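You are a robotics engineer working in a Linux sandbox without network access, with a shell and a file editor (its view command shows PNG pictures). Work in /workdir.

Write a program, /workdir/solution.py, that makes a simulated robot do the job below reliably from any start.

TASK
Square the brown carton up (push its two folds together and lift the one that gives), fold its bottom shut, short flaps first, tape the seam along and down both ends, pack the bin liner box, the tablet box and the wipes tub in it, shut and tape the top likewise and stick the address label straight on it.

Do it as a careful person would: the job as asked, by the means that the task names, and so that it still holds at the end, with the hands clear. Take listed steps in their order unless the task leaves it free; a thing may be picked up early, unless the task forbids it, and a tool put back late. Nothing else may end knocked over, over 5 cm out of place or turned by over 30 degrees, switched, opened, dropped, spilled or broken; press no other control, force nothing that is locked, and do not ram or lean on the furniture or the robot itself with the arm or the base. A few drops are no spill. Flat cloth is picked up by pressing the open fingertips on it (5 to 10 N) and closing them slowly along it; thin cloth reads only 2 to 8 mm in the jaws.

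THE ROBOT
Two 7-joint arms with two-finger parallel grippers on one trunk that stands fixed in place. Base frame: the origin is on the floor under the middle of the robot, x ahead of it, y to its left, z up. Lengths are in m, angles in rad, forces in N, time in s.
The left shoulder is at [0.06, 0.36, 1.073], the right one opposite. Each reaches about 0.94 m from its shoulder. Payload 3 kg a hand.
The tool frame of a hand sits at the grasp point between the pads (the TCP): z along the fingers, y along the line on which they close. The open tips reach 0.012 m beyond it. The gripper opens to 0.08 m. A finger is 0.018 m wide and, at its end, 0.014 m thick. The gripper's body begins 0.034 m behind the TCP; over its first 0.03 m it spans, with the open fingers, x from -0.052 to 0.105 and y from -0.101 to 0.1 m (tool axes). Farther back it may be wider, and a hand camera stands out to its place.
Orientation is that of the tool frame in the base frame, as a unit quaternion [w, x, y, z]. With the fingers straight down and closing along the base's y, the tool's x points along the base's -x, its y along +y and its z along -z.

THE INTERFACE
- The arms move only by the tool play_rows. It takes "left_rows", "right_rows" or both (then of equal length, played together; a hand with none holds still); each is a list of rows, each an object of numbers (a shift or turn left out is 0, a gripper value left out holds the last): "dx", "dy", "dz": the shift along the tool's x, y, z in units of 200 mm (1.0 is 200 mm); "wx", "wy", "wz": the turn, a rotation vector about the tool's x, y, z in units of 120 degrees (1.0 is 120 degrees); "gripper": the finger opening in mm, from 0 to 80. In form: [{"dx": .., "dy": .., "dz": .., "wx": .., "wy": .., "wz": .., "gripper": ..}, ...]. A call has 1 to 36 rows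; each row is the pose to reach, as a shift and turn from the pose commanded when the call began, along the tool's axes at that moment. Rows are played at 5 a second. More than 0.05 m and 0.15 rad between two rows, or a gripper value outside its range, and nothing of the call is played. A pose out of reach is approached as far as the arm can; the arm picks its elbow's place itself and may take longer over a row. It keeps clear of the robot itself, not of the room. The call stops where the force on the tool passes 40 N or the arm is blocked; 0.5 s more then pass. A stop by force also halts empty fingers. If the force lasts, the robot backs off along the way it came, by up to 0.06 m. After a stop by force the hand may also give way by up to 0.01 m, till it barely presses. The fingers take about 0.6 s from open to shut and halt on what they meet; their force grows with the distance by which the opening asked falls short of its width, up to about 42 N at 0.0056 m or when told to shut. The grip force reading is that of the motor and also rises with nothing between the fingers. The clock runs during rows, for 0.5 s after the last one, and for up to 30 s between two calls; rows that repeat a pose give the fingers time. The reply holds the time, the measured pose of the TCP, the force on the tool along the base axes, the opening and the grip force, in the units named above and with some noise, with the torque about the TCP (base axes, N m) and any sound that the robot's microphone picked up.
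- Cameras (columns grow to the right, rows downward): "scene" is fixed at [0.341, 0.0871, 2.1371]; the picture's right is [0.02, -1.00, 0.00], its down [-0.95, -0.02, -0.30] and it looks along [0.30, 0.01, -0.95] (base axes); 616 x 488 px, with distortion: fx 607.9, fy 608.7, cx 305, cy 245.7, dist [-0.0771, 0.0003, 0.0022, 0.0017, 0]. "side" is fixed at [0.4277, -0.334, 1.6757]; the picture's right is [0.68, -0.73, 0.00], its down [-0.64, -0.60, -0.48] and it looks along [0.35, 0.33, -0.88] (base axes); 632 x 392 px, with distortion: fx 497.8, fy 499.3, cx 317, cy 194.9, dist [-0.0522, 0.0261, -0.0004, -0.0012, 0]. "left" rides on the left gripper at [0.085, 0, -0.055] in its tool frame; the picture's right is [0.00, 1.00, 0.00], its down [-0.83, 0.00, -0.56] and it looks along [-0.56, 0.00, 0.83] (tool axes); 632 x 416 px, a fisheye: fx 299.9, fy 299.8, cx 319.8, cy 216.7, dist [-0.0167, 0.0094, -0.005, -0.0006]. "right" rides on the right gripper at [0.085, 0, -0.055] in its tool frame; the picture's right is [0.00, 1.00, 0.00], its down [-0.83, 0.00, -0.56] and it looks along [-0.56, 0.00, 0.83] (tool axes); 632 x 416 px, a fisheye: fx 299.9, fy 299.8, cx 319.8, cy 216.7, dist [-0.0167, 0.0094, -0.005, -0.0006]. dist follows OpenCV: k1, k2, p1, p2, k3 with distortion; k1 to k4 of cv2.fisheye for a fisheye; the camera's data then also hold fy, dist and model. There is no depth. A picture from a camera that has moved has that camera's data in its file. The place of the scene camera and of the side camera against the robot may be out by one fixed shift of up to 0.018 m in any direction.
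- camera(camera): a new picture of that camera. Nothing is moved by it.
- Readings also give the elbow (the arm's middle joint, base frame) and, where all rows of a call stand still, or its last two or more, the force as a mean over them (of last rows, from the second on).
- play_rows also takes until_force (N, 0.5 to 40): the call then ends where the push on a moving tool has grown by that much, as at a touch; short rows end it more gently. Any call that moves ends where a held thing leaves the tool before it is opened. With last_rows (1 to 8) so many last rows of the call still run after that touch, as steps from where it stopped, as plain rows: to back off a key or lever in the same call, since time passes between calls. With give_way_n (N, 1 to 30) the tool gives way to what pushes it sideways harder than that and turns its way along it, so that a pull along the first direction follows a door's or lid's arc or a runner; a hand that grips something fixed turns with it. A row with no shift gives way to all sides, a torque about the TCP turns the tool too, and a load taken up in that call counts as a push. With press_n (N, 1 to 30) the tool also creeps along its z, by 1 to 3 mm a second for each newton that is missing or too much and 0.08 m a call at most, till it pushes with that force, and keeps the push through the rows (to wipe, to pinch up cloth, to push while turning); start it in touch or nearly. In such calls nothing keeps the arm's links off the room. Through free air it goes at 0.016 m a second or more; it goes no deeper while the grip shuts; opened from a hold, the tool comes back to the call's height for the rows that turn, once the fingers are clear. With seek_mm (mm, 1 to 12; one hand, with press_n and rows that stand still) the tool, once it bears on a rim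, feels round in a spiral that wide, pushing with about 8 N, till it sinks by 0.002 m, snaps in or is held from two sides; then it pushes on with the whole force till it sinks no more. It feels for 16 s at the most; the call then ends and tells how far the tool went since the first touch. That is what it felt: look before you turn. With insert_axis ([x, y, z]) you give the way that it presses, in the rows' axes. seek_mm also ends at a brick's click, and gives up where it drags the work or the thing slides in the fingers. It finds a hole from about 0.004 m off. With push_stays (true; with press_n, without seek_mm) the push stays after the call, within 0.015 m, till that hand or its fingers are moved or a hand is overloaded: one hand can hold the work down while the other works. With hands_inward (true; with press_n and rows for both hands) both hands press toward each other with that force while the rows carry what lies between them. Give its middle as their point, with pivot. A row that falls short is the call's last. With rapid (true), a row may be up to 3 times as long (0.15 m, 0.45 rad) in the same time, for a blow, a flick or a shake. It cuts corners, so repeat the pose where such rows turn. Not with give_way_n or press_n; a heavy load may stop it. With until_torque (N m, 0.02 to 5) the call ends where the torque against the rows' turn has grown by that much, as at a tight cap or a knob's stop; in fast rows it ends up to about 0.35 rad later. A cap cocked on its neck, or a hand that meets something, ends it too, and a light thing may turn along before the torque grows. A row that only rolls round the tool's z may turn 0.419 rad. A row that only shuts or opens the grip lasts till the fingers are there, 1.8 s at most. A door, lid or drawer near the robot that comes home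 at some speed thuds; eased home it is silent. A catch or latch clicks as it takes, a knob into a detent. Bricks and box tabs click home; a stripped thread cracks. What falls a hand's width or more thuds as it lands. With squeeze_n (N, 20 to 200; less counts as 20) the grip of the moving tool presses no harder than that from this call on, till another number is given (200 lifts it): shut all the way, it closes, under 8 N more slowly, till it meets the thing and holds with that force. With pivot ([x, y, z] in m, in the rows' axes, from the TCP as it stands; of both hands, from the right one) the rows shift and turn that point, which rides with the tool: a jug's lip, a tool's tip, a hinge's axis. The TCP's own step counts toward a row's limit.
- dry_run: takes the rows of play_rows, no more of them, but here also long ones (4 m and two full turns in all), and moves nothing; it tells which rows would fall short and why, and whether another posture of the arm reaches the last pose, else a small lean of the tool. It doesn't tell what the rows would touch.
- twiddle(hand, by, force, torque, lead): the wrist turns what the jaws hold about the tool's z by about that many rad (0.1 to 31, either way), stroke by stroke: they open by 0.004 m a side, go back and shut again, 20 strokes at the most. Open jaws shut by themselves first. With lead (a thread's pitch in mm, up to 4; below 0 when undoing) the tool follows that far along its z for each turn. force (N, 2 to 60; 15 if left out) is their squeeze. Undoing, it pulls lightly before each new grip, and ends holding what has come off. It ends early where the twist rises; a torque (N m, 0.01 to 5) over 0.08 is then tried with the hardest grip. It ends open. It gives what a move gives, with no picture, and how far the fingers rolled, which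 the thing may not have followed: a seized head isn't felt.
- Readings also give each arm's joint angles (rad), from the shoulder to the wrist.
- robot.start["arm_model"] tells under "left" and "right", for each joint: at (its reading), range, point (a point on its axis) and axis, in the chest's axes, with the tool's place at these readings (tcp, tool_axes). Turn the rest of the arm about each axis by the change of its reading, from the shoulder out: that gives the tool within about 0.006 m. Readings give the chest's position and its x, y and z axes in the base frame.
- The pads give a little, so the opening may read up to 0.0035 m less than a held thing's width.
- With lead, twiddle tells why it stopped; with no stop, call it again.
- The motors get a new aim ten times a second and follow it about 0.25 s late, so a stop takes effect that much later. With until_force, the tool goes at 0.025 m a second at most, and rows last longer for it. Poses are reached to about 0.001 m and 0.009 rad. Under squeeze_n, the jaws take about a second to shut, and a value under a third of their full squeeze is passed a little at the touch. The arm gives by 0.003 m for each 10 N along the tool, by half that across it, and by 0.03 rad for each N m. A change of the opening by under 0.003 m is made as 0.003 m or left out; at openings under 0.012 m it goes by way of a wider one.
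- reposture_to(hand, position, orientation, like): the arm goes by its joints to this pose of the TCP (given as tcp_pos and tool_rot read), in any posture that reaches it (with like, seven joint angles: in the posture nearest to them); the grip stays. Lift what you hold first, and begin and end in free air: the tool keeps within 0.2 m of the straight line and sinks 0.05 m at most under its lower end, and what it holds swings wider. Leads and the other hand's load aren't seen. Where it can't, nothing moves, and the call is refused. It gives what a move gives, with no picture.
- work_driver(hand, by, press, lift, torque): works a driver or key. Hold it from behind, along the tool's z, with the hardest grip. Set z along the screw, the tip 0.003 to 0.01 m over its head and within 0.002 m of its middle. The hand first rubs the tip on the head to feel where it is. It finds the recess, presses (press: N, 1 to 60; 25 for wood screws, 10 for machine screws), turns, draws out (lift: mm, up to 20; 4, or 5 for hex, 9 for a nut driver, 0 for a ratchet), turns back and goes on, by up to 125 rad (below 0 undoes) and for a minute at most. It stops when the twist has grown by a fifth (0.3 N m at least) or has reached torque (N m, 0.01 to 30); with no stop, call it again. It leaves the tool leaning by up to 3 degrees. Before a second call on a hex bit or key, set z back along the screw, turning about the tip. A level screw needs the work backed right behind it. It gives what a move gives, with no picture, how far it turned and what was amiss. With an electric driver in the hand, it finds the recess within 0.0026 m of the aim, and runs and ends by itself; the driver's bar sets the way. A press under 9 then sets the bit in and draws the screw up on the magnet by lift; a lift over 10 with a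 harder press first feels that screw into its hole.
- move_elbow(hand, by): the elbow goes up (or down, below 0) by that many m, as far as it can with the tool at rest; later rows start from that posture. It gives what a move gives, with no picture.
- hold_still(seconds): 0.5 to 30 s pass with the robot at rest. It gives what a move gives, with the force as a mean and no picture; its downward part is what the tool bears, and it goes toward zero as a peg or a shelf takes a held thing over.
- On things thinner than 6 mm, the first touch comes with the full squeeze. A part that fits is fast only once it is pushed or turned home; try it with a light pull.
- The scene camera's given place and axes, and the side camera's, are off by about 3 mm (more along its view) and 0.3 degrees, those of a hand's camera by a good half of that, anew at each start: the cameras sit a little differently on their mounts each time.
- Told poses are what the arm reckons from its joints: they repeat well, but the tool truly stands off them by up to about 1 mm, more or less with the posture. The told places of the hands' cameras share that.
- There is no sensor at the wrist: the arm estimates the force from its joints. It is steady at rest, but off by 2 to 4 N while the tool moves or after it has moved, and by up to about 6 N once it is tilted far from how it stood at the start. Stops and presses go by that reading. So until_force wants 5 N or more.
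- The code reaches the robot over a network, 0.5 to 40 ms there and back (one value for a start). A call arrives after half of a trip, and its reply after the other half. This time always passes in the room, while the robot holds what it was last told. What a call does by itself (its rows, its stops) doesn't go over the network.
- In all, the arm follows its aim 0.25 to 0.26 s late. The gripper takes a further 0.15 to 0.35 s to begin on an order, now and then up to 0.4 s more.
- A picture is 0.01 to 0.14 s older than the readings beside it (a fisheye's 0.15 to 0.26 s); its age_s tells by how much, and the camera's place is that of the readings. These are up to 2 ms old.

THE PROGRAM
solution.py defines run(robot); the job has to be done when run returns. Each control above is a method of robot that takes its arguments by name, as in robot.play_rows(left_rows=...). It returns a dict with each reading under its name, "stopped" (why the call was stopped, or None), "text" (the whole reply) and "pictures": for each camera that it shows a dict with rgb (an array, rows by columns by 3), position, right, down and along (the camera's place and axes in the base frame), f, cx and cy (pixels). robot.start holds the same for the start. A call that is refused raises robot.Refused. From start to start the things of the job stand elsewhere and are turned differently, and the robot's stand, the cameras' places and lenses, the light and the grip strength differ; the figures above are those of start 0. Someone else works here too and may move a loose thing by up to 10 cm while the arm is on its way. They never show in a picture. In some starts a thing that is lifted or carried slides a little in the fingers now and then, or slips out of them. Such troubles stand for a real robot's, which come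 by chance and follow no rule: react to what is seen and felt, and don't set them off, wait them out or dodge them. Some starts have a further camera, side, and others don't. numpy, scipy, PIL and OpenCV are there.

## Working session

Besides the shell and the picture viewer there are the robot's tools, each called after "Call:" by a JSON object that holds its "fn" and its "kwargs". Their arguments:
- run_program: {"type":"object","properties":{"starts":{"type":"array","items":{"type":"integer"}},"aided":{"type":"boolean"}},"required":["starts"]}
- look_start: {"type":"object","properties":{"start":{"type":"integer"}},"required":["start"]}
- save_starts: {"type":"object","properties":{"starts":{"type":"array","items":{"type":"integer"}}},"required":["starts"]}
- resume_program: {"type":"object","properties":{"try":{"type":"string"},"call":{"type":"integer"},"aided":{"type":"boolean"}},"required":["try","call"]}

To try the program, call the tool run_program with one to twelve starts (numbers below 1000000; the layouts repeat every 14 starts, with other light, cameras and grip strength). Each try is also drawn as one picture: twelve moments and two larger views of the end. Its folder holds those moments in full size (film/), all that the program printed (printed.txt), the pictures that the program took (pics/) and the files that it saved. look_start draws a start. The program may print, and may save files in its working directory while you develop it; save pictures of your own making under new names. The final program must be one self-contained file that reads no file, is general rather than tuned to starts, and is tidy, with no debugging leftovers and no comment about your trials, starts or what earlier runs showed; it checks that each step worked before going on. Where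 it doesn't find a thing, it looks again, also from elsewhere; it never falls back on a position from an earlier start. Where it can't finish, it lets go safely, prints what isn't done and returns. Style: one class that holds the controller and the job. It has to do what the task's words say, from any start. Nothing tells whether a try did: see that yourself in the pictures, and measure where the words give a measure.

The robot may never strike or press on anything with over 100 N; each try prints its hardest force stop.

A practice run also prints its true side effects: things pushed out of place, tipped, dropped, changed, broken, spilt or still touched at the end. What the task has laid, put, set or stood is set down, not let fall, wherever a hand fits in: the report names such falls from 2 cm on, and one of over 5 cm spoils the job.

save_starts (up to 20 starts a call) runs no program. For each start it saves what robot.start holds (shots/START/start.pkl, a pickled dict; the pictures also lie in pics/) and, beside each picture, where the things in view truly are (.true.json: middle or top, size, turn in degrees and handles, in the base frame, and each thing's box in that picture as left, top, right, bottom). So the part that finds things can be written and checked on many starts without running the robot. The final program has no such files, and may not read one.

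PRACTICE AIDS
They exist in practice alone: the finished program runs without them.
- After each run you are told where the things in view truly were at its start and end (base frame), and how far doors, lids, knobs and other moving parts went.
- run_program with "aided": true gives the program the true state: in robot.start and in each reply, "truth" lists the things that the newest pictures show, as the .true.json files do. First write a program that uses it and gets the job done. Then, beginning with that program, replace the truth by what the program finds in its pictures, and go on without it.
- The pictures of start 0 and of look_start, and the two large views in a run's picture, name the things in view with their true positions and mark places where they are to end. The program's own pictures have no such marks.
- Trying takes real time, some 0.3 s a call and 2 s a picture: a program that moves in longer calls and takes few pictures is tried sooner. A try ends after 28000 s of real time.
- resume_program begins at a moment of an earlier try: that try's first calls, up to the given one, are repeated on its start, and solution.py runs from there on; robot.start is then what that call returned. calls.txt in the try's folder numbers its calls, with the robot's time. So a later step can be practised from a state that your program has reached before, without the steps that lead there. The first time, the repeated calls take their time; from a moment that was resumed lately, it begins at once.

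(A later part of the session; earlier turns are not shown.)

Call:
{"fn": "run_program", "kwargs": {"starts": [15,16,17,19], "aided": true}}

```text
start 15: the program crashed; ended at 18 s after 19 calls; force stops 0; side effects: none; picture: runs/045_start15/film.png
truly, at the start (base frame, m): brown carton middle [0.74, 0.025, 0.752], turned -90.0 degrees; bin liner box middle [0.655, 0.329, 0.772], turned 119.0 degrees; brown carton inside top [0.695, 0.025, 0.828], turned -90.0 degrees; tablet box middle [0.798, 0.194, 0.775], turned -126.0 degrees; wipes tub middle [0.719, 0.227, 0.785], turned 177.0 degrees; address label middle [0.875, 0.31, 0.825], turned -90.0 degrees; brown carton back bottom flap middle [0.651, -0.125, 0.761], turned to 0.0 degrees (shut 90.0, open 0.0); brown carton right bottom flap middle [0.655, -0.16, 0.754], turned to -0.0 degrees (shut 90.0, open 0.0); brown carton back wall middle [0.74, -0.125, 0.761], turned to 178.0 degrees (shut 90.0, open 0.0); brown carton right wall middle [0.74, -0.161, 0.754], turned to 2.0 degrees (shut 90.0, open 0.0); brown carton back top flap middle [0.829, -0.125, 0.761], turned to 0.0 degrees (shut 90.0, open 0.0); brown carton right top flap middle [0.825, -0.16, 0.754], turned to -0.0 degrees (shut 90.0, open 0.0); brown carton front bottom flap middle [0.651, 0.025, 0.752], turned to 0.0 degrees (shut 90.0, open 0.0); brown carton left bottom flap middle [0.655, 0.06, 0.758], turned to 0.0 degrees (shut 90.0, open 0.0); brown carton left wall middle [0.74, 0.06, 0.758], turned to 2.0 degrees (shut 90.0, open 0.0); red tape gun middle [0.749, -0.386, 0.779], turned 10.0 degrees
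truly, at the end (base frame, m): brown carton middle [0.74, 0.025, 0.752], turned -90.0 degrees; bin liner box middle [0.655, 0.329, 0.772], turned 119.0 degrees; brown carton inside top [0.695, 0.025, 0.828], turned -90.0 degrees; tablet box middle [0.798, 0.194, 0.775], turned -126.0 degrees; wipes tub middle [0.719, 0.227, 0.785], turned 177.0 degrees; address label middle [0.875, 0.31, 0.825], turned -90.0 degrees; brown carton back bottom flap middle [0.651, -0.125, 0.761], turned to 0.0 degrees (shut 90.0, open 0.0); brown carton front bottom flap middle [0.651, 0.025, 0.752], turned to 0.0 degrees (shut 90.0, open 0.0); brown carton right bottom flap middle [0.655, -0.16, 0.754], turned to -0.0 degrees (shut 90.0, open 0.0); brown carton left bottom flap middle [0.655, 0.06, 0.758], turned to 0.0 degrees (shut 90.0, open 0.0); brown carton back wall middle [0.74, -0.125, 0.761], turned to 178.0 degrees (shut 90.0, open 0.0); brown carton right wall middle [0.74, -0.161, 0.754], turned to 2.0 degrees (shut 90.0, open 0.0); brown carton left wall middle [0.74, 0.06, 0.758], turned to 2.0 degrees (shut 90.0, open 0.0); brown carton back top flap middle [0.829, -0.125, 0.761], turned to 0.0 degrees (shut 90.0, open 0.0); brown carton right top flap middle [0.825, -0.16, 0.754], turned to -0.0 degrees (shut 90.0, open 0.0); brown carton front top flap middle [0.829, 0.025, 0.752], turned to 0.0 degrees (shut 90.0, open 0.0)
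truly, parts that move: brown carton back bottom flap turns from 90 (shut) to 0 (open) degrees: 0 at the start, 0 to 0 on the way, 0 at the end; brown carton right bottom flap turns from 90 (shut) to 0 (open) degrees: -0 at the start, -0 to -0 on the way, -0 at the end; brown carton back wall turns from 90 (shut) to 0 (open) degrees: 178 at the start, 178 to 178 on the way, 178 at the end; brown carton right wall turns from 90 (shut) to 0 (open) degrees: 2 at the start, 2 to 2 on the way, 2 at the end; brown carton back top flap turns from 90 (shut) to 0 (open) degrees: 0 at the start, 0 to 0 on the way, 0 at the end; brown carton right top flap turns from 90 (shut) to 0 (open) degrees: -0 at the start, -0 to -0 on the way, -0 at the end; brown carton front bottom flap turns from 90 (shut) to 0 (open) degrees: 0 at the start, 0 to 0 on the way, 0 at the end; brown carton left bottom flap turns from 90 (shut) to 0 (open) degrees: 0 at the start, 0 to 0 on the way, 0 at the end
Traceback (most recent call last):
  File "solution.py", line 60, in run
    print([(n,t['centre'],c.T[n]['centre']) for n,t in T0.items() if np.linalg.norm(A(t['centre'])-c.T[n]['centre'])>0.005], c.T.get('leaflet'))
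                                                                                      ~^^^^^^^^^^
KeyError: 'centre'

start 16: the program crashed; ended at 15 s after 19 calls; force stops 0; side effects: none; picture: runs/045_start16/film.png
truly, at the start (base frame, m): brown carton middle [0.668, -0.035, 0.752], turned -60.0 degrees; bin liner box middle [0.729, 0.339, 0.772], turned 157.0 degrees; brown carton inside top [0.629, -0.057, 0.828], turned -60.0 degrees; tablet box middle [0.764, 0.22, 0.775], turned -75.0 degrees; wipes tub middle [0.843, 0.211, 0.785], turned 99.0 degrees; address label middle [0.853, 0.32, 0.825], turned -87.0 degrees; brown carton left bottom flap middle [0.577, -0.046, 0.758], turned to 0.0 degrees (shut 90.0, open 0.0); brown carton front bottom flap middle [0.591, -0.079, 0.752], turned to 0.0 degrees (shut 90.0, open 0.0); brown carton back bottom flap middle [0.665, -0.209, 0.761], turned to 0.0 degrees (shut 90.0, open 0.0); brown carton left wall middle [0.65, -0.004, 0.758], turned to 2.0 degrees (shut 90.0, open 0.0); brown carton back wall middle [0.743, -0.165, 0.761], turned to 178.0 degrees (shut 90.0, open 0.0); brown carton left top flap middle [0.724, 0.038, 0.758], turned to 0.0 degrees (shut 90.0, open 0.0); label feeder middle [0.878, 0.322, 0.787], turned -87.0 degrees; brown carton front top flap middle [0.745, 0.01, 0.752], turned to 0.0 degrees (shut 90.0, open 0.0); brown carton back top flap middle [0.82, -0.12, 0.761], turned to 0.0 degrees (shut 90.0, open 0.0)
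truly, at the end (base frame, m): brown carton middle [0.668, -0.035, 0.752], turned -60.0 degrees; bin liner box middle [0.729, 0.339, 0.772], turned 157.0 degrees; brown carton inside top [0.629, -0.057, 0.828], turned -60.0 degrees; tablet box middle [0.764, 0.22, 0.775], turned -75.0 degrees; wipes tub middle [0.843, 0.211, 0.785], turned 99.0 degrees; address label middle [0.853, 0.32, 0.825], turned -87.0 degrees; brown carton left bottom flap middle [0.577, -0.046, 0.758], turned to 0.0 degrees (shut 90.0, open 0.0); brown carton front bottom flap middle [0.591, -0.079, 0.752], turned to 0.0 degrees (shut 90.0, open 0.0); brown carton left wall middle [0.65, -0.004, 0.758], turned to 2.0 degrees (shut 90.0, open 0.0); brown carton back bottom flap middle [0.665, -0.209, 0.761], turned to 0.0 degrees (shut 90.0, open 0.0); brown carton left top flap middle [0.724, 0.038, 0.758], turned to 0.0 degrees (shut 90.0, open 0.0); brown carton back wall middle [0.743, -0.165, 0.761], turned to 178.0 degrees (shut 90.0, open 0.0); brown carton front top flap middle [0.745, 0.01, 0.752], turned to 0.0 degrees (shut 90.0, open 0.0); brown carton back top flap middle [0.82, -0.12, 0.761], turned to 0.0 degrees (shut 90.0, open 0.0); label feeder middle [0.878, 0.322, 0.787], turned -87.0 degrees
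truly, parts that move: brown carton left bottom flap turns from 90 (shut) to 0 (open) degrees: 0 at the start, 0 to 0 on the way, 0 at the end; brown carton front bottom flap turns from 90 (shut) to 0 (open) degrees: 0 at the start, 0 to 0 on the way, 0 at the end; brown carton back bottom flap turns from 90 (shut) to 0 (open) degrees: 0 at the start, 0 to 0 on the way, 0 at the end; brown carton left wall turns from 90 (shut) to 0 (open) degrees: 2 at the start, 2 to 2 on the way, 2 at the end; brown carton back wall turns from 90 (shut) to 0 (open) degrees: 178 at the start, 178 to 178 on the way, 178 at the end; brown carton left top flap turns from 90 (shut) to 0 (open) degrees: 0 at the start, 0 to 0 on the way, 0 at the end; brown carton front top flap turns from 90 (shut) to 0 (open) degrees: 0 at the start, 0 to 0 on the way, 0 at the end; brown carton back top flap turns from 90 (shut) to 0 (open) degrees: 0 at the start, 0 to 0 on the way, 0 at the end
Traceback (most recent call last):
  File "solution.py", line 60, in run
    print([(n,t['centre'],c.T[n]['centre']) for n,t in T0.items() if np.linalg.norm(A(t['centre'])-c.T[n]['centre'])>0.005], c.T.get('leaflet'))
                                                                                      ~^^^^^^^^^^
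KeyError: 'centre'

start 17: the program crashed; ended at 21 s after 19 calls; force stops 0; side effects: none; picture: runs/045_start17/film.png
truly, at the start (base frame, m): bin liner box middle [0.676, 0.429, 0.772], turned -156.0 degrees; brown carton inside top [0.695, -0.014, 0.828], turned 74.0 degrees; tablet box middle [0.818, 0.35, 0.775], turned 46.0 degrees; wipes tub middle [0.628, 0.339, 0.785], turned -97.0 degrees; address label middle [0.928, 0.32, 0.825], turned -101.0 degrees; brown carton left top flap middle [0.561, -0.012, 0.758], turned to 0.0 degrees (shut 90.0, open 0.0); brown carton front top flap middle [0.567, 0.022, 0.752], turned to 0.0 degrees (shut 90.0, open 0.0); brown carton left wall middle [0.642, -0.036, 0.758], turned to 2.0 degrees (shut 90.0, open 0.0); brown carton right top flap middle [0.621, 0.199, 0.754], turned to -0.0 degrees (shut 90.0, open 0.0); brown carton left bottom flap middle [0.724, -0.059, 0.758], turned to 0.0 degrees (shut 90.0, open 0.0); brown carton back top flap middle [0.608, 0.167, 0.761], turned to 0.0 degrees (shut 90.0, open 0.0); brown carton front bottom flap middle [0.737, -0.027, 0.752], turned to 0.0 degrees (shut 90.0, open 0.0); brown carton back wall middle [0.693, 0.142, 0.761], turned to 178.0 degrees (shut 90.0, open 0.0); brown carton right wall middle [0.703, 0.176, 0.754], turned to 2.0 degrees (shut 90.0, open 0.0); brown carton back bottom flap middle [0.779, 0.118, 0.761], turned to 0.0 degrees (shut 90.0, open 0.0)
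truly, at the end (base frame, m): bin liner box middle [0.676, 0.429, 0.772], turned -156.0 degrees; brown carton inside top [0.695, -0.014, 0.828], turned 74.0 degrees; tablet box middle [0.818, 0.35, 0.775], turned 46.0 degrees; wipes tub middle [0.628, 0.339, 0.785], turned -97.0 degrees; address label middle [0.928, 0.32, 0.825], turned -101.0 degrees; brown carton left top flap middle [0.561, -0.012, 0.758], turned to 0.0 degrees (shut 90.0, open 0.0); brown carton left wall middle [0.642, -0.036, 0.758], turned to 2.0 degrees (shut 90.0, open 0.0); brown carton right top flap middle [0.621, 0.199, 0.754], turned to -0.0 degrees (shut 90.0, open 0.0); brown carton back top flap middle [0.608, 0.167, 0.761], turned to 0.0 degrees (shut 90.0, open 0.0); brown carton front top flap middle [0.567, 0.022, 0.752], turned to 0.0 degrees (shut 90.0, open 0.0); brown carton left bottom flap middle [0.724, -0.059, 0.758], turned to 0.0 degrees (shut 90.0, open 0.0); brown carton right wall middle [0.703, 0.176, 0.754], turned to 2.0 degrees (shut 90.0, open 0.0); brown carton back wall middle [0.693, 0.142, 0.761], turned to 178.0 degrees (shut 90.0, open 0.0); brown carton front bottom flap middle [0.737, -0.027, 0.752], turned to 0.0 degrees (shut 90.0, open 0.0); brown carton right bottom flap middle [0.785, 0.152, 0.754], turned to -0.0 degrees (shut 90.0, open 0.0); brown carton back bottom flap middle [0.779, 0.118, 0.761], turned to 0.0 degrees (shut 90.0, open 0.0)
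truly, parts that move: brown carton left top flap turns from 90 (shut) to 0 (open) degrees: 0 at the start, 0 to 0 on the way, 0 at the end; brown carton front top flap turns from 90 (shut) to 0 (open) degrees: 0 at the start, 0 to 0 on the way, 0 at the end; brown carton left wall turns from 90 (shut) to 0 (open) degrees: 2 at the start, 2 to 2 on the way, 2 at the end; brown carton right top flap turns from 90 (shut) to 0 (open) degrees: -0 at the start, -0 to -0 on the way, -0 at the end; brown carton left bottom flap turns from 90 (shut) to 0 (open) degrees: 0 at the start, 0 to 0 on the way, 0 at the end; brown carton back top flap turns from 90 (shut) to 0 (open) degrees: 0 at the start, 0 to 0 on the way, 0 at the end; brown carton front bottom flap turns from 90 (shut) to 0 (open) degrees: 0 at the start, 0 to 0 on the way, 0 at the end; brown carton back wall turns from 90 (shut) to 0 (open) degrees: 178 at the start, 178 to 178 on the way, 178 at the end
Traceback (most recent call last):
  File "solution.py", line 60, in run
    print([(n,t['centre'],c.T[n]['centre']) for n,t in T0.items() if np.linalg.norm(A(t['centre'])-c.T[n]['centre'])>0.005], c.T.get('leaflet'))
                                                                                      ~^^^^^^^^^^
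KeyError: 'centre'

start 19: the program crashed; ended at 18 s after 19 calls; force stops 0; side effects: none; picture: runs/045_start19/film.png
truly, at the start (base frame, m): brown carton middle [0.705, 0.005, 0.752], turned -93.0 degrees; bin liner box middle [0.695, 0.293, 0.772], turned 153.0 degrees; brown carton inside top [0.661, 0.008, 0.828], turned -93.0 degrees; tablet box middle [0.928, 0.144, 0.775], turned 61.0 degrees; wipes tub middle [0.607, 0.204, 0.785], turned -92.0 degrees; address label middle [0.857, 0.331, 0.825], turned -60.0 degrees; brown carton back bottom flap middle [0.608, -0.139, 0.761], turned to 0.0 degrees (shut 90.0, open 0.0); brown carton right bottom flap middle [0.61, -0.175, 0.754], turned to -0.0 degrees (shut 90.0, open 0.0); brown carton back wall middle [0.697, -0.144, 0.761], turned to 178.0 degrees (shut 90.0, open 0.0); brown carton front bottom flap middle [0.617, 0.01, 0.752], turned to 0.0 degrees (shut 90.0, open 0.0); brown carton right wall middle [0.695, -0.18, 0.754], turned to 2.0 degrees (shut 90.0, open 0.0); brown carton left bottom flap middle [0.623, 0.045, 0.758], turned to 0.0 degrees (shut 90.0, open 0.0); brown carton left wall middle [0.707, 0.04, 0.758], turned to 2.0 degrees (shut 90.0, open 0.0); brown carton back top flap middle [0.786, -0.149, 0.761], turned to 0.0 degrees (shut 90.0, open 0.0); brown carton right top flap middle [0.78, -0.184, 0.754], turned to -0.0 degrees (shut 90.0, open 0.0); brown carton front top flap middle [0.794, 0.0, 0.752], turned to 0.0 degrees (shut 90.0, open 0.0)
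truly, at the end (base frame, m): brown carton middle [0.705, 0.005, 0.752], turned -93.0 degrees; bin liner box middle [0.695, 0.293, 0.772], turned 153.0 degrees; brown carton inside top [0.661, 0.008, 0.828], turned -93.0 degrees; tablet box middle [0.928, 0.144, 0.775], turned 61.0 degrees; wipes tub middle [0.607, 0.204, 0.785], turned -92.0 degrees; address label middle [0.857, 0.331, 0.825], turned -60.0 degrees; brown carton back bottom flap middle [0.608, -0.139, 0.761], turned to 0.0 degrees (shut 90.0, open 0.0); brown carton front bottom flap middle [0.617, 0.01, 0.752], turned to 0.0 degrees (shut 90.0, open 0.0); brown carton left bottom flap middle [0.623, 0.045, 0.758], turned to 0.0 degrees (shut 90.0, open 0.0); brown carton right bottom flap middle [0.61, -0.175, 0.754], turned to -0.0 degrees (shut 90.0, open 0.0); brown carton back wall middle [0.697, -0.144, 0.761], turned to 178.0 degrees (shut 90.0, open 0.0); brown carton left wall middle [0.707, 0.04, 0.758], turned to 2.0 degrees (shut 90.0, open 0.0); brown carton right wall middle [0.695, -0.18, 0.754], turned to 2.0 degrees (shut 90.0, open 0.0); brown carton back top flap middle [0.786, -0.149, 0.761], turned to 0.0 degrees (shut 90.0, open 0.0); brown carton front top flap middle [0.794, 0.0, 0.752], turned to 0.0 degrees (shut 90.0, open 0.0); brown carton left top flap middle [0.792, 0.036, 0.758], turned to 0.0 degrees (shut 90.0, open 0.0)
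truly, parts that move: brown carton back bottom flap turns from 90 (shut) to 0 (open) degrees: 0 at the start, 0 to 0 on the way, 0 at the end; brown carton right bottom flap turns from 90 (shut) to 0 (open) degrees: -0 at the start, -0 to -0 on the way, -0 at the end; brown carton back wall turns from 90 (shut) to 0 (open) degrees: 178 at the start, 178 to 178 on the way, 178 at the end; brown carton front bottom flap turns from 90 (shut) to 0 (open) degrees: 0 at the start, 0 to 0 on the way, 0 at the end; brown carton right wall turns from 90 (shut) to 0 (open) degrees: 2 at the start, 2 to 2 on the way, 2 at the end; brown carton left bottom flap turns from 90 (shut) to 0 (open) degrees: 0 at the start, 0 to 0 on the way, 0 at the end; brown carton left wall turns from 90 (shut) to 0 (open) degrees: 2 at the start, 2 to 2 on the way, 2 at the end; brown carton back top flap turns from 90 (shut) to 0 (open) degrees: 0 at the start, 0 to 0 on the way, 0 at the end
Traceback (most recent call last):
  File "solution.py", line 60, in run
    print([(n,t['centre'],c.T[n]['centre']) for n,t in T0.items() if np.linalg.norm(A(t['centre'])-c.T[n]['centre'])>0.005], c.T.get('leaflet'))
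                                                                                      ~^^^^^^^^^^
KeyError: 'centre'
```

```bash
cd /workdir; for d in $(ls -d runs/* | tail -4); do echo $d; stat -c '%y' $d/p01* $d/p11*; done
```

```text
runs/045_start15
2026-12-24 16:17:42.274066495 +0000
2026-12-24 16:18:02.117880528 +0000
runs/045_start16
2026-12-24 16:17:39.642814953 +0000
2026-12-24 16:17:55.994133818 +0000
runs/045_start17
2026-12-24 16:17:41.619572147 +0000
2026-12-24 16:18:01.140384929 +0000
runs/045_start19
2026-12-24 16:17:41.664037666 +0000
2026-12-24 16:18:01.604592991 +0000
```

```bash
cd /workdir; ls; ls dev; wc dev/*.py
```

```text
dev
pics
runs
shots
solution.py
start0
a.py
col.py
ctl.py
data
e1.py
kin.py
last.sh
lib.py
m.py
m0.png
m1.png
m2.png
mk.sh
mont.py
t.py
top.py
u.py
v.png
   18    68  1141 dev/a.py
   38   119  2037 dev/col.py
   60   431  4022 dev/ctl.py
   11    40   795 dev/e1.py
   50   158  2344 dev/kin.py
  383  1449 24012 dev/lib.py
    8    20   268 dev/m.py
   12    41   584 dev/mont.py
   10    46   581 dev/t.py
   15    35   768 dev/top.py
   17    52  1133 dev/u.py
  622  2459 37685 total
```

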